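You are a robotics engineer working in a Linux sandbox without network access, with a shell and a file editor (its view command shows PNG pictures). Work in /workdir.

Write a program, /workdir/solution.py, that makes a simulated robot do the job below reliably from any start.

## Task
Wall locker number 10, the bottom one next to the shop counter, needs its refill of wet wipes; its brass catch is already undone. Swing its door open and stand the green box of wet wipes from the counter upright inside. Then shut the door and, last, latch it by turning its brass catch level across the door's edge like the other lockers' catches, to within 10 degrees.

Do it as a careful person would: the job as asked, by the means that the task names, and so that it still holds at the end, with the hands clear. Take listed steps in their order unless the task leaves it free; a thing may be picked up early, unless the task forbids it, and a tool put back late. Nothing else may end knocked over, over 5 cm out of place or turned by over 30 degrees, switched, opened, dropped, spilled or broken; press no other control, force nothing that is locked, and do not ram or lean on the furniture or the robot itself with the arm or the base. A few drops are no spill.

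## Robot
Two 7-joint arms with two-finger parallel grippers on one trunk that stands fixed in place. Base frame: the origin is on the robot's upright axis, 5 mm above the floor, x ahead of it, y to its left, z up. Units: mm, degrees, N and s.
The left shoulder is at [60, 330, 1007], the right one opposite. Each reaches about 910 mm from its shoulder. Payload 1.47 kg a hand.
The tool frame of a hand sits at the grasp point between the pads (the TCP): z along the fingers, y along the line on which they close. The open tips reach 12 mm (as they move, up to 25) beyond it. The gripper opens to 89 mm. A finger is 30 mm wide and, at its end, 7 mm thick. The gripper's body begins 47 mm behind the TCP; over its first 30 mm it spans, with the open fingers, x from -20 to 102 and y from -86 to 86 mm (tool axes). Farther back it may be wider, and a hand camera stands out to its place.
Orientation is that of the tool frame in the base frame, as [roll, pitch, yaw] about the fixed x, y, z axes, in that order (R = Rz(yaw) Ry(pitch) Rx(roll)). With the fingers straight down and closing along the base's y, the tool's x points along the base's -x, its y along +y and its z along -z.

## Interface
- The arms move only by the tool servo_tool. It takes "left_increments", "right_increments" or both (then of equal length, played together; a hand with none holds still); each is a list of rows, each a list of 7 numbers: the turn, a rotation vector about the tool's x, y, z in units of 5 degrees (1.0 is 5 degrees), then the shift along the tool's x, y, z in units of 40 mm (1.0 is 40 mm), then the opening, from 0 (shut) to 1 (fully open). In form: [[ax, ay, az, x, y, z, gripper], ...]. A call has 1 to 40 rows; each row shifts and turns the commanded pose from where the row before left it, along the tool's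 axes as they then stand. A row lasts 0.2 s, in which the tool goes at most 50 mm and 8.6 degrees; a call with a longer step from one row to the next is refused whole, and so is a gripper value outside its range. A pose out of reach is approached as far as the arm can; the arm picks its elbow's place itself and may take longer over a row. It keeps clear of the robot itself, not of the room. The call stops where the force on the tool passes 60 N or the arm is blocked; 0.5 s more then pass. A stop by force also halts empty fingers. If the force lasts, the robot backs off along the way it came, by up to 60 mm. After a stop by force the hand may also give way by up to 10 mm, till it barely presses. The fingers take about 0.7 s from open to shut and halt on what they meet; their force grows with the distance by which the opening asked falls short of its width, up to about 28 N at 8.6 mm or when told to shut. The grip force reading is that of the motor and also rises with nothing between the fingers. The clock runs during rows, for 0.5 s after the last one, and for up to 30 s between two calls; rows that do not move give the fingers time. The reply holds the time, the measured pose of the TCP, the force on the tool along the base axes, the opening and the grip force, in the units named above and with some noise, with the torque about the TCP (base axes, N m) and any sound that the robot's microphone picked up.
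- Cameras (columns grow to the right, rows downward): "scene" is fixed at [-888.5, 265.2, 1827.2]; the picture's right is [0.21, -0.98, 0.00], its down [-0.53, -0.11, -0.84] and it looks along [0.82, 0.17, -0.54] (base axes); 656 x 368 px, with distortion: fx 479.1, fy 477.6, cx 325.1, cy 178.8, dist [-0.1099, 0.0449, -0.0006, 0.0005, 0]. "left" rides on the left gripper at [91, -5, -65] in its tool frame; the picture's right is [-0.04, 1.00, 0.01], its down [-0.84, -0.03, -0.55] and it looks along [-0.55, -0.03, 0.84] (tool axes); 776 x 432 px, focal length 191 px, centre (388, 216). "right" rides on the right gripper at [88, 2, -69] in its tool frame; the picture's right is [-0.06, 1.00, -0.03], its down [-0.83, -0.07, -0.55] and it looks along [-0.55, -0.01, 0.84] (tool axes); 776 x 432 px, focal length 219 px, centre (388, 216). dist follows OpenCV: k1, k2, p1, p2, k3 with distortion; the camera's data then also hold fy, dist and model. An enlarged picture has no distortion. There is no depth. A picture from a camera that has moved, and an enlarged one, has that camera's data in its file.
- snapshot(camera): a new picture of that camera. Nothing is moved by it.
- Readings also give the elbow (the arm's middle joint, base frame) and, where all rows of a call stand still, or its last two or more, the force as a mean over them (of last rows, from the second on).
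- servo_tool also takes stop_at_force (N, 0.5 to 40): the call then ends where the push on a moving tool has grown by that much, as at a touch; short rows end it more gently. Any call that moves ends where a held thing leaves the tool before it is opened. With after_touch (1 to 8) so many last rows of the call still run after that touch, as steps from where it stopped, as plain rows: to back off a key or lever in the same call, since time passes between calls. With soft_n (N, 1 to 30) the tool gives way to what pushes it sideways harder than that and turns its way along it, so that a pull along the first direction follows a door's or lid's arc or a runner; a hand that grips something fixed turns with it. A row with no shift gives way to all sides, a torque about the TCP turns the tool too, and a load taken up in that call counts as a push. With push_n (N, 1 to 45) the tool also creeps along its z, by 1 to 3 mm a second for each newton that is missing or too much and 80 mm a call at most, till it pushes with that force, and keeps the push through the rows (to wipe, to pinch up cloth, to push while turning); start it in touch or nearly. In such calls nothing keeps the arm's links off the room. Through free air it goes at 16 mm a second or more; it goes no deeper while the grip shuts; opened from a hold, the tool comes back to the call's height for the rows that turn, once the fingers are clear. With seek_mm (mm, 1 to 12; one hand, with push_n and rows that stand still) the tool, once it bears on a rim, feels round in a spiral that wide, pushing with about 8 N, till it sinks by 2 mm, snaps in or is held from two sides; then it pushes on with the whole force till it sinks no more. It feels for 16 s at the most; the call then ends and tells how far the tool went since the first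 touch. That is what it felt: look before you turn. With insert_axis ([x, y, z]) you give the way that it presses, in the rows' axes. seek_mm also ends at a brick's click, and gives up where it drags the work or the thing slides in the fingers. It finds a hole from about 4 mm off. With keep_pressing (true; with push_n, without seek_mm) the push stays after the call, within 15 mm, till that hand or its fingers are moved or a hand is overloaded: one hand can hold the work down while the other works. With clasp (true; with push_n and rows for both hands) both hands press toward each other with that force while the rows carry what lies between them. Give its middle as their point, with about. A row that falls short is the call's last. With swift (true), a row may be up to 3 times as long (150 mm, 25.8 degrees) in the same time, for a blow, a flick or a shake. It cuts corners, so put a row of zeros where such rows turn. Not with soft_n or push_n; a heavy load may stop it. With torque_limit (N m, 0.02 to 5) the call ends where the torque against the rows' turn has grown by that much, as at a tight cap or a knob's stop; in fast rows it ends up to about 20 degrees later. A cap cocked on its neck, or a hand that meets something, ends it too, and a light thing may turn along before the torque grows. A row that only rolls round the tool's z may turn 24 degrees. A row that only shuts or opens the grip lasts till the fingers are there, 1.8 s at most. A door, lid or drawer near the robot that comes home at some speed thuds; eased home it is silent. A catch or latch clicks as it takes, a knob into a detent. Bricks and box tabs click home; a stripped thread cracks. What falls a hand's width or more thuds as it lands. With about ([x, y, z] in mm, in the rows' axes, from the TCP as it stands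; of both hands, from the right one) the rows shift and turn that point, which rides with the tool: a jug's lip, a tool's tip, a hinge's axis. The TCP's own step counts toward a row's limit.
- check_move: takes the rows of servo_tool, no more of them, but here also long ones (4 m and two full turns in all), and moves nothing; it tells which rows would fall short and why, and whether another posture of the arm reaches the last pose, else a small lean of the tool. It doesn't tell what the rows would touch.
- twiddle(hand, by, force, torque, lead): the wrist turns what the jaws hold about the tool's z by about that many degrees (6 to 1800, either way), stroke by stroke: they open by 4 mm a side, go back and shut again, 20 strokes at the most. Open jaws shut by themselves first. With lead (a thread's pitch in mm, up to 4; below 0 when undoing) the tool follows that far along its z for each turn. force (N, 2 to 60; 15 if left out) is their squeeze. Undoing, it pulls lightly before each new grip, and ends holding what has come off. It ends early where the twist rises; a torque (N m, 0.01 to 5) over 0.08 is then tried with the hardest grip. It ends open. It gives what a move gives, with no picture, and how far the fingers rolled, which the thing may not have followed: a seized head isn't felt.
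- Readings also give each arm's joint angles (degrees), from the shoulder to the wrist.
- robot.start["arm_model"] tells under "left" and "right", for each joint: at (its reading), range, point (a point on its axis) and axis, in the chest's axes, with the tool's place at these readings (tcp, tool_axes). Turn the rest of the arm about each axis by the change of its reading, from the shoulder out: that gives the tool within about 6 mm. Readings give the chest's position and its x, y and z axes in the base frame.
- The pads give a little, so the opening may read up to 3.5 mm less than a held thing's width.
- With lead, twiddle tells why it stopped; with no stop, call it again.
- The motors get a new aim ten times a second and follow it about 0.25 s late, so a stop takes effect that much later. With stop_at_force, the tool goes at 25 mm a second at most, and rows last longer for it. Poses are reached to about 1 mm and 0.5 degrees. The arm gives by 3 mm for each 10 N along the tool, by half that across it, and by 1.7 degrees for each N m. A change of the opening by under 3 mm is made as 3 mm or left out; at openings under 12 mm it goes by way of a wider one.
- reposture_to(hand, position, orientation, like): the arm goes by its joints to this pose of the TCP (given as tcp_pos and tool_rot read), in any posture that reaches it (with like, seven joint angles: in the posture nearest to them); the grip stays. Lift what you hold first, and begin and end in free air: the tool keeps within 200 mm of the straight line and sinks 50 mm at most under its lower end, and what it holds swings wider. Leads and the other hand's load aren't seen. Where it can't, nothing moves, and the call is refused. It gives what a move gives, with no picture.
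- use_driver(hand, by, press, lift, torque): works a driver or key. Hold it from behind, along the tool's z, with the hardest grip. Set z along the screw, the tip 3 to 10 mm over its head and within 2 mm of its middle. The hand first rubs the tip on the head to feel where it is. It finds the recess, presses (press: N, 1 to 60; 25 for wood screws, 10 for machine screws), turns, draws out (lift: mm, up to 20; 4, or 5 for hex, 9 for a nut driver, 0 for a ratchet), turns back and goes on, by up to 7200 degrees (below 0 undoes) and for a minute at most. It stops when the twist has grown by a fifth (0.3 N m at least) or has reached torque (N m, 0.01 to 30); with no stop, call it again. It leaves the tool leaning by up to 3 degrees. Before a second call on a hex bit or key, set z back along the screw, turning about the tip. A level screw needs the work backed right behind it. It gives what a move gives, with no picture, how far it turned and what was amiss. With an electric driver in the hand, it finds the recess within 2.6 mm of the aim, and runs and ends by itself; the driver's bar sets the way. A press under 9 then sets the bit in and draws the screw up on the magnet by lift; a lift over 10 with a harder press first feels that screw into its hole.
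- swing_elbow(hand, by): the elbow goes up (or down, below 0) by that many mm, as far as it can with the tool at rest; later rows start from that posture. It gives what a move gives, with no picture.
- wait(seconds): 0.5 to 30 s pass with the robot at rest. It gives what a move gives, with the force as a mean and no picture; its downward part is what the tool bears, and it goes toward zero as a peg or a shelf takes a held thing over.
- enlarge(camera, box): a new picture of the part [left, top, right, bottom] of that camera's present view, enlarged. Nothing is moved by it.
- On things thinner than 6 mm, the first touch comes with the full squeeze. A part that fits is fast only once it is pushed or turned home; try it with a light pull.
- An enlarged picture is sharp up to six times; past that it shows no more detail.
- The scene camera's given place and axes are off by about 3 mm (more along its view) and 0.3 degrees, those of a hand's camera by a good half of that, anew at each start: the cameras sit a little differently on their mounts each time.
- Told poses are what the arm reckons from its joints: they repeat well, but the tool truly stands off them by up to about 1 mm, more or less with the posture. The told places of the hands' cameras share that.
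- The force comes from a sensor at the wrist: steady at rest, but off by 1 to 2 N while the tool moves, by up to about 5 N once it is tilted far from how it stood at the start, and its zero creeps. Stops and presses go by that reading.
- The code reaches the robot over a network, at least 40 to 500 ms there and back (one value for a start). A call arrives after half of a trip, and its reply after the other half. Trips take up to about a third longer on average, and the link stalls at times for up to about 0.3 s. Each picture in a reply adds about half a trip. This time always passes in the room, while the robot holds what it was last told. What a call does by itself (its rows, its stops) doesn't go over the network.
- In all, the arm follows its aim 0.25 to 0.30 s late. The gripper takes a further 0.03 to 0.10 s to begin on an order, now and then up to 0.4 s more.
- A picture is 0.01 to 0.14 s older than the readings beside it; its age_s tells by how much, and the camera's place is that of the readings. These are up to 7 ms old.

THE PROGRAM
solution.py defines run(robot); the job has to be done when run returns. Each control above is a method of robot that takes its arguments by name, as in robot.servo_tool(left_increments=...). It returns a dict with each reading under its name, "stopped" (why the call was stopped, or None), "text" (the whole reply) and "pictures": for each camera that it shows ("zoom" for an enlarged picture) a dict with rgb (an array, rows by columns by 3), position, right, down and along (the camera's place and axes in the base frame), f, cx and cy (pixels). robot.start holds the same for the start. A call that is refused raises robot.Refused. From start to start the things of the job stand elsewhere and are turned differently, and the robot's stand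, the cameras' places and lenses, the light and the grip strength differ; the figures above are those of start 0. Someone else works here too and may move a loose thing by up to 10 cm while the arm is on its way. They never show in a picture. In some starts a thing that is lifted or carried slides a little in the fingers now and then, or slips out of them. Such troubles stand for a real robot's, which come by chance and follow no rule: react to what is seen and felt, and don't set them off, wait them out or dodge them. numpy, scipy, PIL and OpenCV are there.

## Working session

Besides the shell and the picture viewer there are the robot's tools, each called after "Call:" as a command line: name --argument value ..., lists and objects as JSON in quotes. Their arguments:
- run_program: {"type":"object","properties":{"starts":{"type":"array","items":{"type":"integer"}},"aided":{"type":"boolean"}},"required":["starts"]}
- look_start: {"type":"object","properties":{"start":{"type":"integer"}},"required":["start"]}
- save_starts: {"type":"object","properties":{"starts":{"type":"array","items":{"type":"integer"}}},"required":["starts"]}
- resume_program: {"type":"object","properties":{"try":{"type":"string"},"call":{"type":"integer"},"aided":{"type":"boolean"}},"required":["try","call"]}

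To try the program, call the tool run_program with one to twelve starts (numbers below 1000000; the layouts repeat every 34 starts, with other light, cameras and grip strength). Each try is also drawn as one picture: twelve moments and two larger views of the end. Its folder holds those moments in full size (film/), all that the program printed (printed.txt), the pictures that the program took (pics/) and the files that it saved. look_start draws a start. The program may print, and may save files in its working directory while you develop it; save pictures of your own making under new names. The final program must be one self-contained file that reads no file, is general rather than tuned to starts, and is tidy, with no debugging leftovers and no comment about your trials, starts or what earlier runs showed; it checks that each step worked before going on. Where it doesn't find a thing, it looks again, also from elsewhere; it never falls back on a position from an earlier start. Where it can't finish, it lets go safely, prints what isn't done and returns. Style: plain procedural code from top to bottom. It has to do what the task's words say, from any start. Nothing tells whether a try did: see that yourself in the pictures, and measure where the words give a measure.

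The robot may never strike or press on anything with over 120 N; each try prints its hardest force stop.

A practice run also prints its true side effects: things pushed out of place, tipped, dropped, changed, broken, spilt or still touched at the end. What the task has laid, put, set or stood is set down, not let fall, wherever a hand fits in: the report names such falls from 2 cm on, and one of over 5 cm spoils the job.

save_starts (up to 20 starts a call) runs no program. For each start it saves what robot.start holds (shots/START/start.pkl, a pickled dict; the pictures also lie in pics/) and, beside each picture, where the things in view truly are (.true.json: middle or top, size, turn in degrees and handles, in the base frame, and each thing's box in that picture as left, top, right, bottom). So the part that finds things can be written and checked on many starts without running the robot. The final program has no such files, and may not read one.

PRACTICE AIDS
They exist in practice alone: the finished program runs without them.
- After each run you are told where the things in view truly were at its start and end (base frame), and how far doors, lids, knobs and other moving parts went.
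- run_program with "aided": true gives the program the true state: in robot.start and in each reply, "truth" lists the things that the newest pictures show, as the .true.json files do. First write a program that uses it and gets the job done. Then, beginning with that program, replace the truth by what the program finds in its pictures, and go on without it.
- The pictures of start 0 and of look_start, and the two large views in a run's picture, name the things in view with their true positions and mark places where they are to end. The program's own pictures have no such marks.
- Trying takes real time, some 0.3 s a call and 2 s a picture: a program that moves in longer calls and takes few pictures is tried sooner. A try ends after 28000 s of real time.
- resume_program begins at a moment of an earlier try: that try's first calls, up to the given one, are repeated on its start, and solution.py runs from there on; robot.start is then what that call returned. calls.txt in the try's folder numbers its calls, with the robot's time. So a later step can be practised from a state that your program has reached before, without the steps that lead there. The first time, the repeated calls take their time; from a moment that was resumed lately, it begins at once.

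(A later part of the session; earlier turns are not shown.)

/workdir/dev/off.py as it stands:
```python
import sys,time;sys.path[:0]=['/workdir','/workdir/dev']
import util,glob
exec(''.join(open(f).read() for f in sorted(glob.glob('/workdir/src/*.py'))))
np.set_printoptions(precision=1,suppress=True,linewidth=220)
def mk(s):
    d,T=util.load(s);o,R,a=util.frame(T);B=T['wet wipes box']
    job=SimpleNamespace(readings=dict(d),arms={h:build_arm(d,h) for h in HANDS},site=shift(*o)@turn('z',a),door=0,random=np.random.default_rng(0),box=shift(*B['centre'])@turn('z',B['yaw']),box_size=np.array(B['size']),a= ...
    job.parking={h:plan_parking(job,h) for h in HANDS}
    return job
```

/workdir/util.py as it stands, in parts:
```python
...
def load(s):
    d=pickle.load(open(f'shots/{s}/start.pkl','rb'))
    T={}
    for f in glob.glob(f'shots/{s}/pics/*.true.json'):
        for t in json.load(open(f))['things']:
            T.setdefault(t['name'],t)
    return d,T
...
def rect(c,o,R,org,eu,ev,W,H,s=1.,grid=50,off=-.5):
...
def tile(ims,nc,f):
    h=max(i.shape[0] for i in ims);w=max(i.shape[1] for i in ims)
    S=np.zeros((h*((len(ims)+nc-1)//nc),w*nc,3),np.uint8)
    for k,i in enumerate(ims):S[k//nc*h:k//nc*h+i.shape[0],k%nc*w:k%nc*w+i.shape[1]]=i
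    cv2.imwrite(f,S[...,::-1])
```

```bash
cd /workdir/runs/007_start13/; grep -E "snapshot|enlarge|REFUSED|False" printed.txt | cut -c1-100; grep -o "dev [0-9]*" printed.txt | tr '\n' ' '; cd /workdir; cat > dev/m2.py <<'E'
from off import *
import pickle
from util import rect,tile,project
S=np.load('runs/007_start13/site.npy');o=S[:3,3];R=S[:3,:3]
fs=sorted(glob.glob('runs/007_start13/c*.pkl'))[1:]
D=[pickle.load(open(f,'rb')) for f in fs];C=[list(d['pictures'].values())[0] for d in D]
def br(c): return dict(c,rgb=(255*(c['rgb']/255.)**.6).astype(np.uint8))
ims=[rect(br(C[1]),o,R,[-205,560,60],[0,-1,0],[0,0,-1],460,240,1.7,20),rect(br(C[3]),o,R,[-460,300,60],[1,0,0],[0,0,-1],460,240,1.7,20)]
for k,ev in((5,[-1,0,0]),(7,[0,-1,0])):
    d=D[k];Q=Rotation.from_euler('xyz',d['left_tool_rot'],True).as_matrix();p=np.array(d['left_tcp_pos'])
    ims.append(rect(br(C[k]),p,Q,np.array([0,0,-340])-np.array(ev)*140,[0,0,1],ev,380,280,2,20));print(Q.T@(C[k]['position']-p))
ims+=[br(C[0])['rgb'],C[11]['rgb'],C[8]['rgb'],C[9]['rgb']]
tile(ims,2,'pics/a.png')
for n in (1,3):print(R.T@(C[n]['position']-o))
E
python3 dev/m2.py
```

```text
  #10 snapshot {'camera': 'left'}
  #11 enlarge {'camera': 'left', 'box': [204, 72, 557, 269]}
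  #23 snapshot {'camera': 'left'}
  #24 enlarge {'camera': 'left', 'box': [205, 72, 558, 269]}
  #28 snapshot {'camera': 'scene'}
  #29 enlarge {'camera': 'scene', 'box': [175, 80, 461, 240]}
  #33 snapshot {'camera': 'scene'}
  #34 enlarge {'camera': 'scene', 'box': [175, 80, 461, 240]}
  #41 snapshot {'camera': 'left'}
  #42 enlarge {'camera': 'left', 'box': [179, 102, 567, 318]}
  #44 snapshot {'camera': 'left'}
  #45 enlarge {'camera': 'left', 'box': [172, 173, 560, 389]}
  #48 snapshot {'camera': 'left'}
  #49 enlarge {'camera': 'left', 'box': [171, 172, 559, 388]}
  #52 snapshot {'camera': 'scene'}
  #53 enlarge {'camera': 'scene', 'box': [172, 253, 336, 345]}
  #55 snapshot {'camera': 'scene'}
  #56 enlarge {'camera': 'scene', 'box': [172, 253, 336, 345]}
  #61 snapshot {'camera': 'left'}
  #62 enlarge {'camera': 'left', 'box': [180, 102, 568, 318]}
dev 0 dev 0 dev 1 dev 3 dev 10 dev 2 dev 1 dev 0 dev 0 dev 2 dev 2 dev 1 dev 136 dev 25 dev 0 dev 2 dev 1 dev 2 dev 2 dev 4 dev 1 dev 1 dev 5 dev 3 dev 0 dev 1 dev 5 dev 4 dev 2 dev 4 dev 0 dev 1 [  0.2 658.7  -3.1]
[659.1   1.4  -0.3]
[-559.4  258.   -30.2]
[-348.6  -94.7  -66.9]
```

View /workdir/pics/a.png

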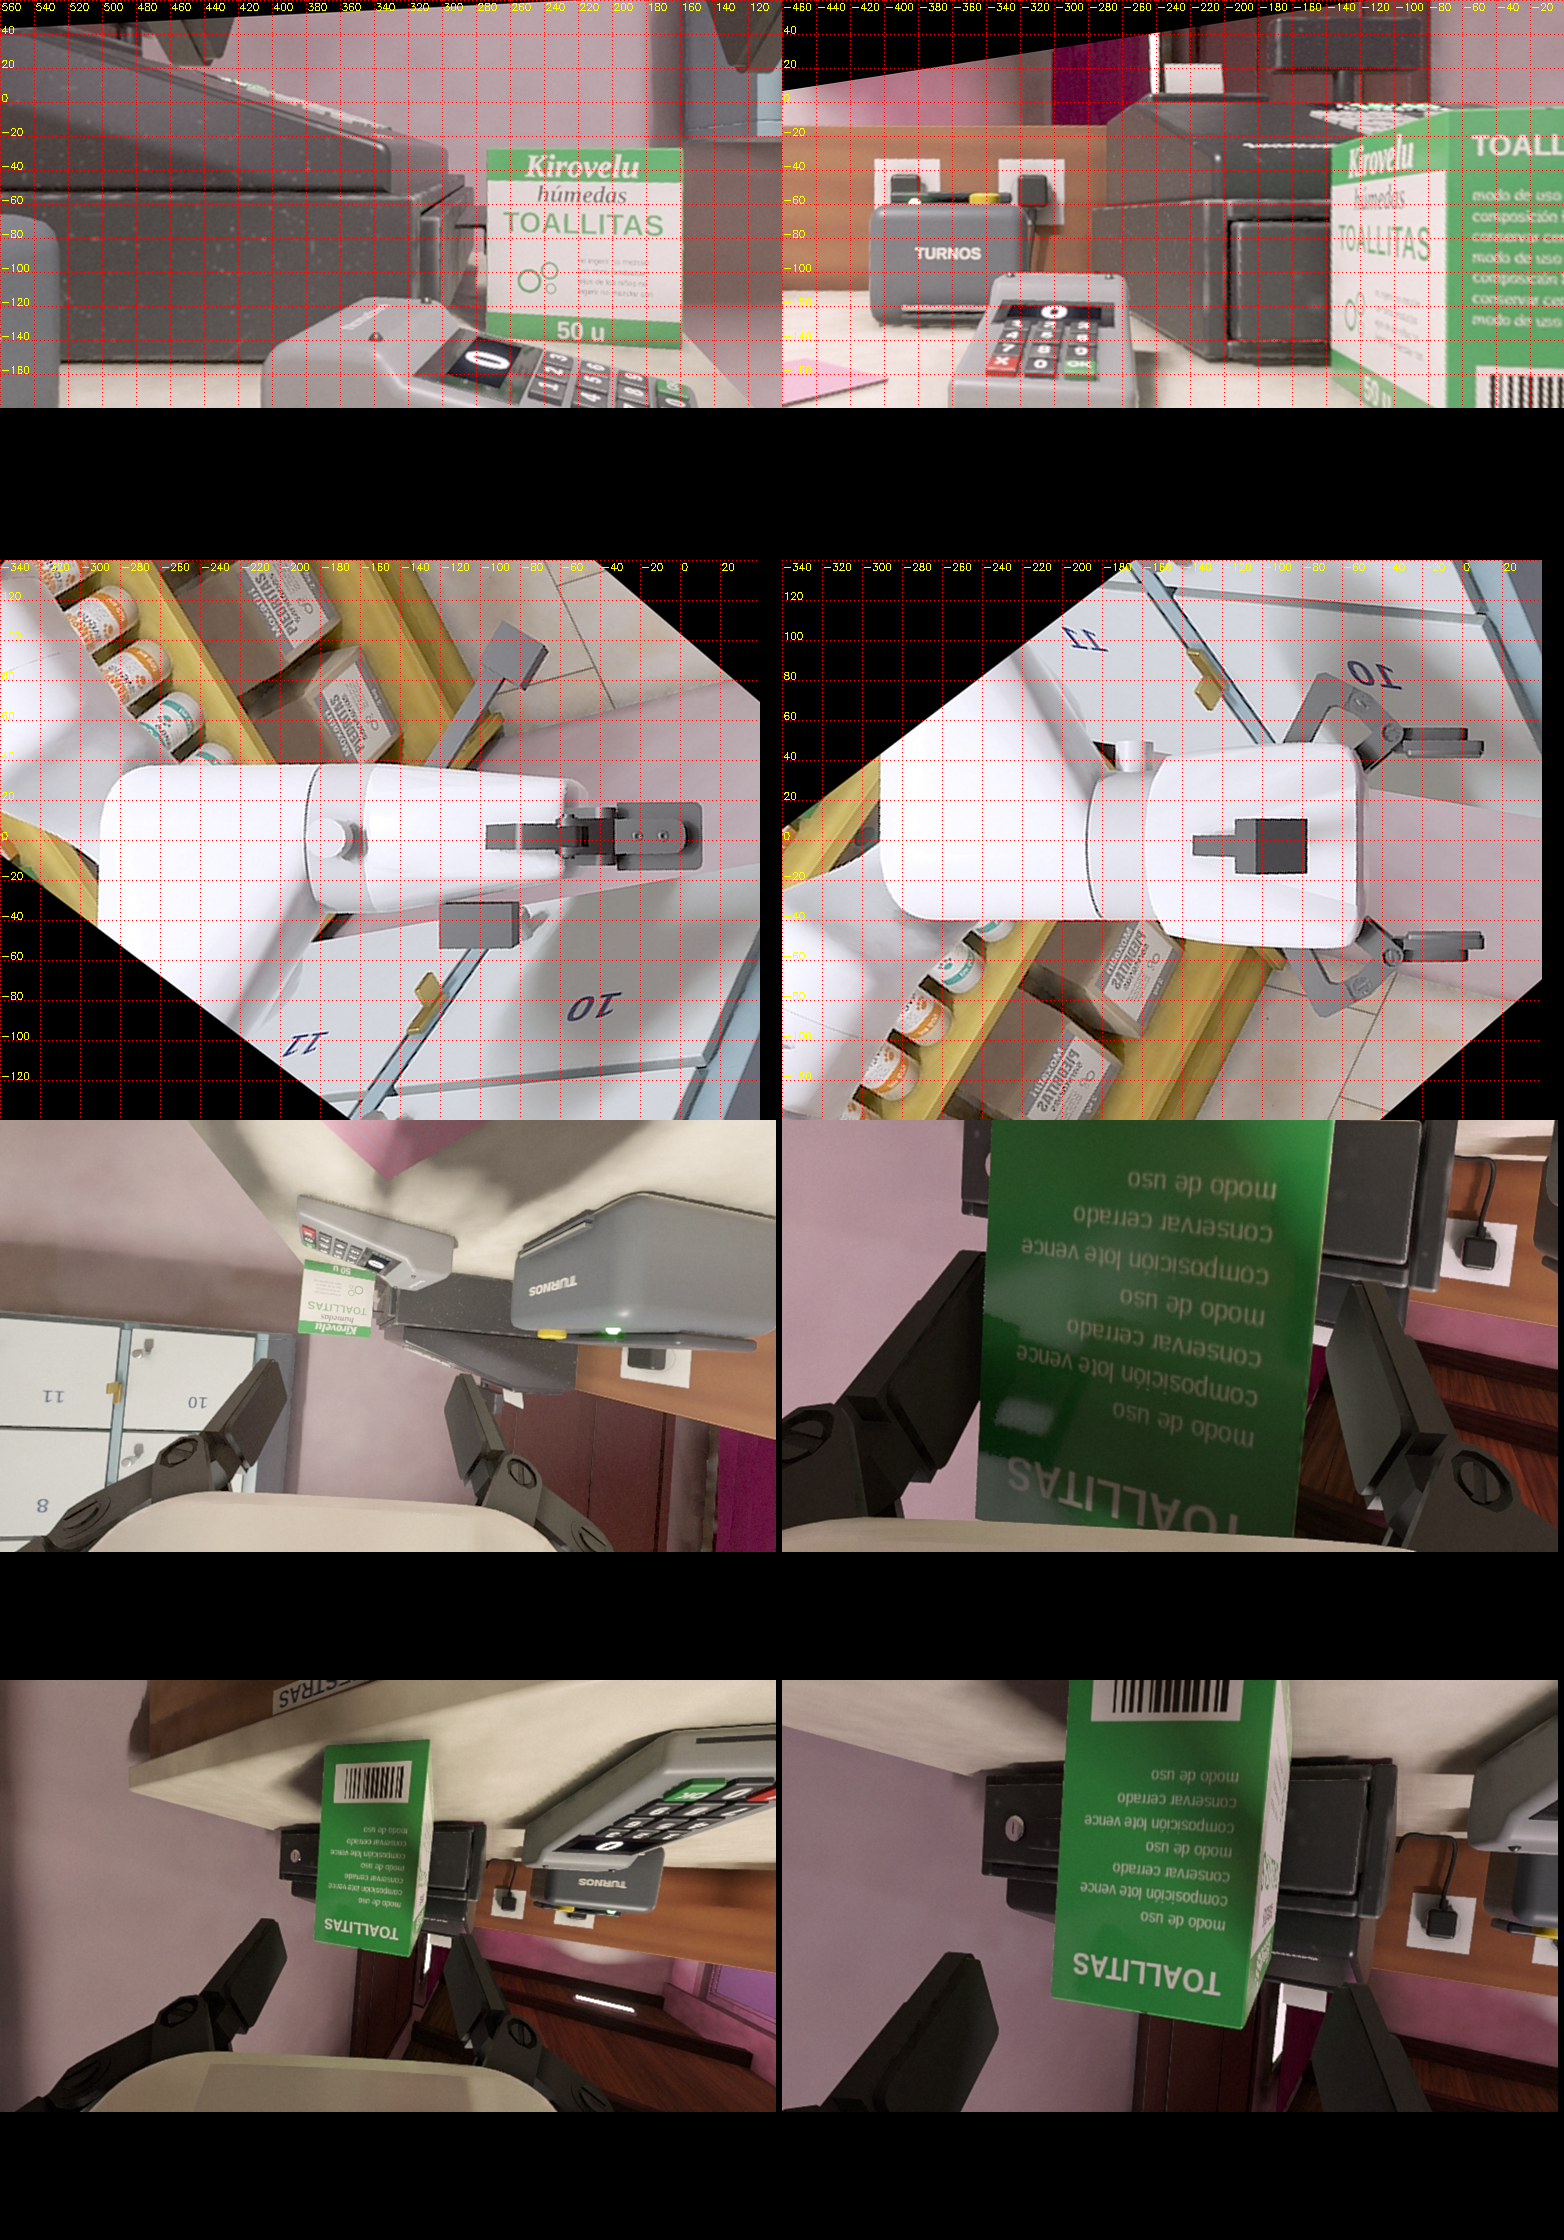

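```bash
cd /workdir && ls . src dev runs && cat src/a_head.py src/b_kin.py src/c_move.py
```

```text
.:
dev
pics
runs
sheet.py
shots
solution.py
src
start0
util.py

dev:
base.py
e1.py
e2.py
e3.py
hs.py
m1.py
m2.py
off.py
sph.py
spy.py
t1.py
t2.py

runs:
002_start1
005_start3
006_start4
007_start13

src:
a_head.py
b_kin.py
c_move.py
"""Put the box of wet wipes into wall locker 10, shut its door and latch it.

Lengths are in mm, angles in degrees, and poses are 4 x 4 matrices.
The locker frame has its origin at the foot of door 10's hinge, with x into
the wall, y toward the counter and z up. job.site is its pose in the base frame.
"""
import itertools
from types import SimpleNamespace

import cv2
import numpy as np
from scipy.spatial.transform import Rotation

HANDS = ("left", "right")
FULL_OPENING = 89.0

# The shape of the lockers, in the locker frame.
DOOR_WIDTH, DOOR_THICKNESS = 266.0, 12.0
DOOR_BOTTOM, DOOR_TOP = -3.0, 225.0
COLUMN_PITCH, ROW_PITCH = 290.0, 240.0
KNOB = (-20.6, -228.2, 50.0)
CATCH = (-0.7, -277.2, 130.0)
LOCKER_FLOOR = 0.0
COUNTER_TOP = -156.0

# Blocks that the arms keep out of, as (low corner, high corner).
ROOM_BLOCKS = [
    ((0, -850, 222), (300, 22, 1200)),          # lockers above number 10
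    ((0, -850, -14), (300, -262, 222)),         # lockers beside it
    ((0, -4, -14), (300, 22, 222)),             # its outer wall
    ((10, -262, -14), (300, -4, 0)),            # its floor
    ((-30, -288, 275), (0, -214, 1200)),        # knobs and catches above it
    ((-30, -580, 35), (0, -504, 1200)),         # those of the middle column
    ((-30, -870, 35), (0, -794, 1200)),         # those of the far column
    ((270, -2000, -1100), (400, 2000, 1200)),   # wall
    ((-2000, -1400, -1100), (300, -965, 1200)),  # shop shelves
    ((-2000, 120, -1100), (300, 900, -156)),    # counter
    ((-225, 292, -156), (200, 800, -50)),       # till
    ((-215, 380, -156), (200, 800, 30)),        # its keyboard
    ((-215, 560, -156), (200, 800, 220)),       # its display
    ((-560, 135, -156), (-225, 440, -105)),     # card reader
    ((-2000, 135, -156), (-560, 900, -75)),     # tins and scales
    ((-2000, 400, -156), (-215, 900, -20)),     # things at the counter's back
    ((-1000, 330, -156), (-620, 900, 300)),     # press
]
BODY_BLOCKS = [
    ((-140, -470, 680), (180, 470, 742)),       # plate, in the base frame
    ((-140, -38, 740), (-62, 38, 1500)),        # mast
    ((-160, -100, 1470), (10, 100, 1620)),      # head
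]


class Trouble(Exception):
    """A step did not work."""


# ---------------------------------------------------------------- geometry

def shift(x=0.0, y=0.0, z=0.0):
    pose = np.eye(4)
    pose[:3, 3] = x, y, z
    return pose


def turn(axis, degrees):
    i, j = {"x": (1, 2), "y": (2, 0), "z": (0, 1)}[axis]
    cos, sin = np.cos(np.radians(degrees)), np.sin(np.radians(degrees))
    pose = np.eye(4)
    pose[i, i], pose[i, j], pose[j, i], pose[j, j] = cos, -sin, sin, cos
    return pose


def moved(pose, points):
    return np.asarray(points, float) @ pose[:3, :3].T + pose[:3, 3]


def unit(vectors):
    return vectors / (np.linalg.norm(vectors, axis=-1, keepdims=True) + 1e-12)


def step_between(a, b):
    """The shift and the rotation vector from pose a to pose b, in a's axes."""
    step = np.linalg.inv(a) @ b
    return step[:3, 3], np.degrees(Rotation.from_matrix(step[:3, :3]).as_rotvec())


def blend(a, b, count):
    """Evenly spaced poses after a, up to and including b."""
    way, rotation = step_between(a, b)
    poses = []
    for share in np.arange(1, count + 1) / count:
        step = shift(*way * share)
        step[:3, :3] = Rotation.from_rotvec(np.radians(rotation) * share).as_matrix()
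        poses.append(a @ step)
    return poses


def corners(low, high):
    return np.array(list(itertools.product(*zip(low, high))), float)


# The tool with its fingers along x and its camera on top.
LEVEL_TOOL = turn("y", 90) @ turn("z", 180)


# ---------------------------------------------------------------- arm model

def build_arm(start, hand):
    """Joint screws and a cover of balls (link, centre, radius) for one arm."""
    model = start["arm_model"][hand]
    chest = shift(*start["chest position"])
    chest[:3, :3] = np.array(start["chest axes"]).T
    points = moved(chest, model["point"])
    axes = unit(np.array(model["axis"]) @ chest[:3, :3].T)
    tool = shift(*model["tcp"])
    tool[:3, :3] = Rotation.from_matrix(np.array(model["tool_axes"]).T).as_matrix()
    tool = chest @ tool
    screws = np.zeros((7, 4, 4))
    screws[:, :3, :3] = np.cross(np.eye(3), axes[:, None])
    screws[:, :3, 3] = np.cross(points, axes)

    _, out2, upper, in4, fore, in6, along = axes * (1 if hand == "right" else -1)
    shoulder, elbow, wrist, flange = points[[1, 3, 5, 6]]
    root, knee = wrist - 342 * fore, flange - 97 * along
    balls = [
        (0, shoulder - (0, 0, 200), 58), (0, shoulder - (0, 0, 100), 56), (0, shoulder, 56),
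        (1, shoulder + 50 * out2, 56), (1, shoulder + 90 * upper + 45 * out2, 56),
        (1, shoulder + 165 * upper + 15 * out2, 58), (2, shoulder + 240 * upper, 54),
        (2, elbow + 12 * in4, 56), (3, elbow - 50 * in4, 56),
        (3, (elbow + root) / 2 + 65 * fore - 50 * in4, 56),
        (3, root + 135 * fore - 25 * in4, 66), (4, root + 200 * fore, 50),
        (4, root + 270 * fore - 35 * in6, 50), (4, wrist - 50 * in6, 50), (5, wrist, 54),
        (5, (wrist + knee) / 2, 54), (5, knee, 56), (5, knee + 50 * along, 48),
    ]
    link, centre, radius = (np.array(column) for column in zip(*balls))
    return SimpleNamespace(at=np.array(model["at"]), limits=np.array(model["range"]).T,
                           points=points, axes=axes, screws=screws, tool=tool,
                           link=link, centre=centre, radius=radius)


def link_motions(arm, joints):
    """For each row of joint angles, how each link has moved since the start."""
    angle = np.radians(joints - arm.at)[..., None, None]
    motions = (np.eye(4) + np.sin(angle) * arm.screws
               + (1 - np.cos(angle)) * (arm.screws @ arm.screws))
    for i in range(1, 7):
        motions[:, i] = motions[:, i - 1] @ motions[:, i]
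    return motions


def tool_at(arm, joints):
    return link_motions(arm, joints[None])[0, 6] @ arm.tool


def reach(arm, joints, targets, rounds):
    """Take each posture toward its target with the least joint motion, as the servo does."""
    joints = joints.copy()
    busy = np.arange(len(joints))
    for _ in range(rounds):
        motions = link_motions(arm, joints[busy])
        tools = motions[:, 6] @ arm.tool
        twist = targets[busy, :3, :3] @ tools[:, :3, :3].transpose(0, 2, 1)
        sines = (twist - twist.transpose(0, 2, 1))[:, [2, 0, 1], [1, 2, 0]] / 2
        angle = np.arctan2(np.linalg.norm(sines, axis=1), (np.trace(twist, 0, 1, 2) - 1) / 2)
        error = np.c_[(targets[busy, :3, 3] - tools[:, :3, 3]) / 300, unit(sines) * angle[:, None]]
        off = np.linalg.norm(error, axis=1) > 0.002
        busy, motions, tools, error = busy[off], motions[off], tools[off], error[off]
        if not len(busy):
            break
        axes = np.einsum("njab,jb->nja", motions[..., :3, :3], arm.axes)
        points = np.einsum("njab,jb->nja", motions[..., :3, :3], arm.points) + motions[..., :3, 3]
        rates = np.concatenate([np.cross(axes, tools[:, None, :3, 3] - points) / 300, axes], 2)
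        gram = rates.transpose(0, 2, 1) @ rates + 0.001 * np.eye(6)
        step = np.degrees(rates @ np.linalg.solve(gram, error[..., None]))[..., 0]
        step /= np.maximum(1, np.abs(step).max(1, keepdims=True) / 25)
        joints[busy] = np.clip(joints[busy] + step, *arm.limits)
    arrived = np.ones(len(joints), bool)
    arrived[busy] = False
    return joints, arrived


def joint_room(arm, joints):
    """Degrees left to the nearest joint limit or to a fully stretched elbow."""
    to_limit = np.minimum(joints - arm.limits[0], arm.limits[1] - joints).min(-1)
    return np.minimum(to_limit, joints[..., 3] - 27)


def tip_reach(opening):
    """How far the finger tips stand beyond the TCP."""
    return 25 - 13 * (opening / FULL_OPENING) ** 2.5


def hand_balls(opening):
    """A cover of the gripper and its camera: x, y, z and radius in the tool frame."""
    tip, half = tip_reach(opening), opening / 2
    balls = [(-46, 0, -105, 33), (93, 0, -72, 28), (64, 0, -100, 22), (0, 0, -150, 56)]
    for side in (1, -1):
        balls += [(0, side * (half + 2), tip - 10, 8), (0, side * (half + 6), tip - 34, 17),
                  (0, side * (half + 17), tip - 56, 22), (0, side * (46 + 0.4 * half), -68, 26),
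                  (0, side * 24, -78, 38), (0, side * 18, -115, 46)]
    return np.array(balls, float)


def arm_balls(arm, joints, on_tool):
    """Centres, radii and link numbers of the balls round the arm and what it carries."""
    motions = link_motions(arm, joints)
    link = np.r_[arm.link, np.full(len(on_tool), 6)]
    rest = np.r_[arm.centre, moved(arm.tool, on_tool[:, :3])]
    centres = np.empty((len(joints), len(link), 3), np.float32)
    for i in range(7):
        centres[:, link == i] = (rest[link == i] @ motions[:, i, :3, :3].transpose(0, 2, 1)
                                 + motions[:, i, None, :3, 3])
    return centres, np.r_[arm.radius, on_tool[:, 3]].astype(np.float32), link


# ---------------------------------------------------------------- keeping clear

def joints_of(job, hand):
    return np.array(job.readings[hand + "_joint angles"], float)


def tool_of(job, hand):
    pose = shift(*job.readings[hand + "_tcp_pos"])
    pose[:3, :3] = Rotation.from_euler("xyz", job.readings[hand + "_tool_rot"], True).as_matrix()
    return pose


def other(hand):
    return "left" if hand == "right" else "right"


def door_pose(job, angle):
    return job.site @ turn("z", -angle)


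def obstacles(job, door=None, box=True, catch=True):
    """The blocks to keep out of, each as (pose, low corner, high corner)."""
    leaf = door_pose(job, job.door if door is None else door)
    blocks = [(job.site, *block) for block in ROOM_BLOCKS]
    blocks += [(np.eye(4), *block) for block in BODY_BLOCKS]
    blocks.append((leaf, (0, -DOOR_WIDTH, DOOR_BOTTOM), (DOOR_THICKNESS, 0, DOOR_TOP)))
    blocks.append((leaf @ shift(*KNOB), (-6, -9, -9), (20, 9, 9)))
    if catch:
        blocks.append((job.site @ shift(*CATCH), (-28, -8, -15), (0, 8, 38)))
    if box and job.box is not None:
        blocks.append((job.box, -job.box_size / 2, job.box_size / 2))
    return blocks


def ball_gaps(centres_a, radii_a, centres_b, radii_b):
    squares = ((centres_a ** 2).sum(-1)[..., None] + (centres_b ** 2).sum(-1)[..., None, :]
               - 2 * centres_a @ np.swapaxes(centres_b, -1, -2))
    return (np.sqrt(np.maximum(squares, 0)) - radii_a[:, None] - radii_b).min((1, 2))


def clearance(job, hand, joints, blocks, on_tool, other_joints):
    """For each posture, the gap to spare to the room, the other arm and the arm itself."""
    centres, radii, link = arm_balls(job.arms[hand], joints, on_tool)
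    free = link > 0
    points = centres[:, free].reshape(-1, 3).T
    nearest = np.full(points.shape[1], np.inf, np.float32)
    for pose, low, high in blocks:
        middle = moved(pose, np.add(low, high) / 2).astype(np.float32)
        half = (np.subtract(high, low) / 2).astype(np.float32)
        local = pose[:3, :3].T.astype(np.float32) @ (points - middle[:, None])
        nearest = np.minimum(nearest, (np.maximum(np.abs(local) - half[:, None], 0) ** 2).sum(0))
    margins = radii + np.array([0, 10, 20, 20, 15, 10, 0])[link]
    gaps = [(np.sqrt(nearest).reshape(len(joints), free.sum()) - margins[free]).min(1)]
    for outer, inner in ((link >= 3, link == 0), (link >= 5, link <= 2), (link == 6, link <= 4)):
        gaps.append(ball_gaps(centres[:, outer], radii[outer], centres[:, inner], radii[inner]))
    others, other_radii, _ = arm_balls(job.arms[other(hand)], other_joints[None],
                                       hand_balls(FULL_OPENING))
    gaps.append(ball_gaps(centres[:, free], radii[free], others, other_radii) - 20)
    return np.min(gaps, 0)


def plan_parking(job, hand):
    """A folded posture that keeps an idle arm away from the work and the furniture."""
    start = job.arms[hand].at
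    postures = np.array([(swing, lean, 0, bend, 0, 180 - lean - bend, start[6])
                         for swing in range(-160, 161, 10)
                         for lean, bend in ((-20, 70), (-30, 85), (-45, 100))], float)
    on_tool = hand_balls(FULL_OPENING)
    gaps = clearance(job, hand, postures, obstacles(job, door=60), on_tool,
                     joints_of(job, other(hand)))
    centres, radii, link = arm_balls(job.arms[hand], postures, on_tool)
    work = np.r_[moved(job.site, [(-200, -200, 150), (-250, 100, 150)]),
                 [job.arms[other(hand)].points[1] + (100, 0, 250)]]
    away = np.linalg.norm(centres[:, link > 1, None] - work, axis=-1).min(1)
    score = (10 * np.minimum(gaps, 40) + np.minimum(away, 600).mean(1)
             - 0.3 * np.abs(postures - start).max(1))
    return postures[np.argmax(score)]


def plan_strokes(job, hand, options, stages, tries=10):
    """The ways in which a hand can follow one of several tool paths, the best first.

    An option is (poses, cost); a stage, one per pose, is (blocks, balls on the tool).
    """
    arm, now = job.arms[hand], joints_of(job, hand)
    paths = np.array([poses for poses, _ in options])
    knees = paths[..., :3, 3] - 247 * paths[..., :3, 2]
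    within = np.flatnonzero(np.linalg.norm(knees - arm.points[1], axis=-1).max(1) < 725)
    if not len(within):
        return []
    which = np.repeat(within, tries)
    seeds = job.random.uniform(*arm.limits * 0.75, (len(which), 7))
    seeds[:, 3] = job.random.uniform(50, 150, len(which))
    seeds[::tries] = now
    joints, good = reach(arm, seeds, paths[which, 0], 40)
    track = joints[:, None]
    for k in range(1, paths.shape[1] + 1):
        good &= joint_room(arm, joints) > 8
        which, track = which[good], track[good]
        if not len(which):
            return []
        if k < paths.shape[1]:
            joints, good = reach(arm, track[:, -1], paths[which, k], 10)
            good &= np.abs(joints - track[:, -1]).max(1) < 28
            track = np.concatenate([track, joints[:, None]], 1)
    gaps = np.zeros((len(which), 0))
    for k, (blocks, on_tool) in enumerate(stages):
        gap = clearance(job, hand, track[:, k], blocks, on_tool, job.parking[other(hand)])
        which, track, gaps = which[gap > 0], track[gap > 0], np.c_[gaps, gap][gap > 0]
        if not len(which):
            return []
    costs = (np.array([cost for _, cost in options])[which]
             + 1.0 * (25 - np.minimum(gaps, 25)).mean(1)
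             + 1.0 * (10 - np.minimum(gaps.min(1), 10))
             + 1.0 * (28 - np.minimum(joint_room(arm, track).min(1), 28))
             + 0.5 * np.abs(np.diff(track, axis=1)).max((1, 2), initial=0)
             + 0.03 * np.linalg.norm(track[:, 0] - now, axis=1))
    return [SimpleNamespace(hand=hand, option=which[i], poses=paths[which[i]], track=track[i],
                            cost=costs[i]) for i in np.argsort(costs)]


def plan_travel(job, hand, goal, blocks, on_tool, start=None):
    """Postures that lead to the goal along clear straight lines of the joints, or None."""
    arm, others = job.arms[hand], joints_of(job, other(hand))
    start = joints_of(job, hand) if start is None else start
    ends = np.array([start, goal])
    end_gaps = clearance(job, hand, ends, blocks, on_tool, others)

    def roomy(postures):
        from_ends = np.abs(postures[:, None] - ends).max(-1)
        wanted = np.minimum((end_gaps - 3 + 0.3 * from_ends).min(1), 15)
        return clearance(job, hand, postures, blocks, on_tool, others) >= wanted

    def clear_lines(froms, tos):
        froms, tos = np.broadcast_arrays(np.atleast_2d(froms), np.atleast_2d(tos))
        clear = np.ones(len(froms), bool)
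        for count in (2, 4, 8, 16, 32, 64, 128):
            open_ = np.flatnonzero(clear & (np.abs(tos - froms).max(1) > count * 1.2))
            if len(open_):
                share = np.arange(1, count, 2)[:, None, None] / count
                between = froms[open_] + share * (tos - froms)[open_]
                clear[open_] = roomy(between.reshape(-1, 7)).reshape(len(share), -1).all(0)
        return clear

    if clear_lines(start, goal)[0]:
        return [goal]
    from_start, to_goal = np.zeros((0, 7)), np.zeros((0, 7))
    for spread in (12, 25, 45, 70):
        share = job.random.uniform(-0.1, 1.1, (500, 1))
        vias = start + share * (goal - start) + job.random.normal(0, spread, (500, 7))
        vias = vias[(joint_room(arm, vias) > 8) & roomy(vias)]
        first, second = clear_lines(start, vias), clear_lines(vias, goal)
        both = vias[first & second]
        if len(both):
            return [both[np.argmin(np.linalg.norm(both[:, None] - ends, axis=-1).sum(1))], goal]
        from_start, to_goal = np.r_[from_start, vias[first]], np.r_[to_goal, vias[second]]
        lengths = (np.linalg.norm(from_start - start, axis=1)[:, None]
                   + np.linalg.norm(from_start[:, None] - to_goal, axis=-1)
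                   + np.linalg.norm(to_goal - goal, axis=1))
        if lengths.size:
            i, j = np.unravel_index(np.argsort(lengths, axis=None)[:600], lengths.shape)
            linked = np.flatnonzero(clear_lines(from_start[i], to_goal[j]))
            if len(linked):
                return [from_start[i[linked[0]]], to_goal[j[linked[0]]], goal]
    return None


# ---------------------------------------------------------------- moving

def note(job, reply):
    job.readings.update(reply)
    return reply


def force_on(job, hand):
    return np.array(job.readings[hand + "_wrist_force"], float)


def opening_of(job, hand):
    return float(np.clip(job.readings[hand + "_gripper_width"], 0, FULL_OPENING))


def servo(job, hand, rows, **limits):
    rows = [[*map(float, row), job.grip[hand] / FULL_OPENING] for row in rows]
    return note(job, job.robot.servo_tool(**{hand + "_increments": rows}, **limits))


def set_grip(job, hand, opening):
    job.grip[hand] = float(opening)
    servo(job, hand, np.zeros((2, 6)))
    return opening_of(job, hand)


def glide(job, hand, poses, speed=100.0, **limits):
    """Move the tool through the poses at about that many mm/s. Returns why it stopped, if so."""
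    here, rows = tool_of(job, hand), []
    for pose in poses:
        way, rotation = step_between(here, pose)
        count = max(np.linalg.norm(way) / (0.2 * speed),
                    np.linalg.norm(rotation) / min(0.08 * speed, 8))
        for there in blend(here, pose, int(count) + 1):
            way, rotation = step_between(here, there)
            rows.append([*rotation / 5, *way / 40])
            here = there
    for first in range(0, len(rows), 40):
        stopped = servo(job, hand, rows[first:first + 40], **limits)["stopped"]
        if stopped:
            return stopped
    return None


def follow_route(job, hand, route):
    """Go from posture to posture in short hops. False where the arm leaves the route."""
    for goal in route:
        start = joints_of(job, hand)
        for posture in np.linspace(start, goal, int(np.abs(goal - start).max() / 30) + 2)[1:]:
            tool = tool_at(job.arms[hand], posture)
            angles = Rotation.from_matrix(tool[:3, :3]).as_euler("xyz", True)
            try:
                reply = note(job, job.robot.reposture_to(
                    hand=hand, position=tool[:3, 3].tolist(), orientation=angles.tolist(),
                    like=posture.tolist()))
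            except job.robot.Refused:
                return False
            if reply["stopped"] or np.abs(joints_of(job, hand) - posture).max() > 15:
                return False
    return True


def travel(job, hand, goal):
    """Bring an arm to a posture round everything known to be in the way."""
    on_tool = np.r_[hand_balls(opening_of(job, hand)), job.load[hand]]
    for _ in range(4):
        route = plan_travel(job, hand, goal, obstacles(job), on_tool)
        if route is None:
            return False
        if follow_route(job, hand, route):
            return True
    return False


def park(job, hand):
    return (np.abs(joints_of(job, hand) - job.parking[hand]).max() < 15
            or travel(job, hand, job.parking[hand]))
```

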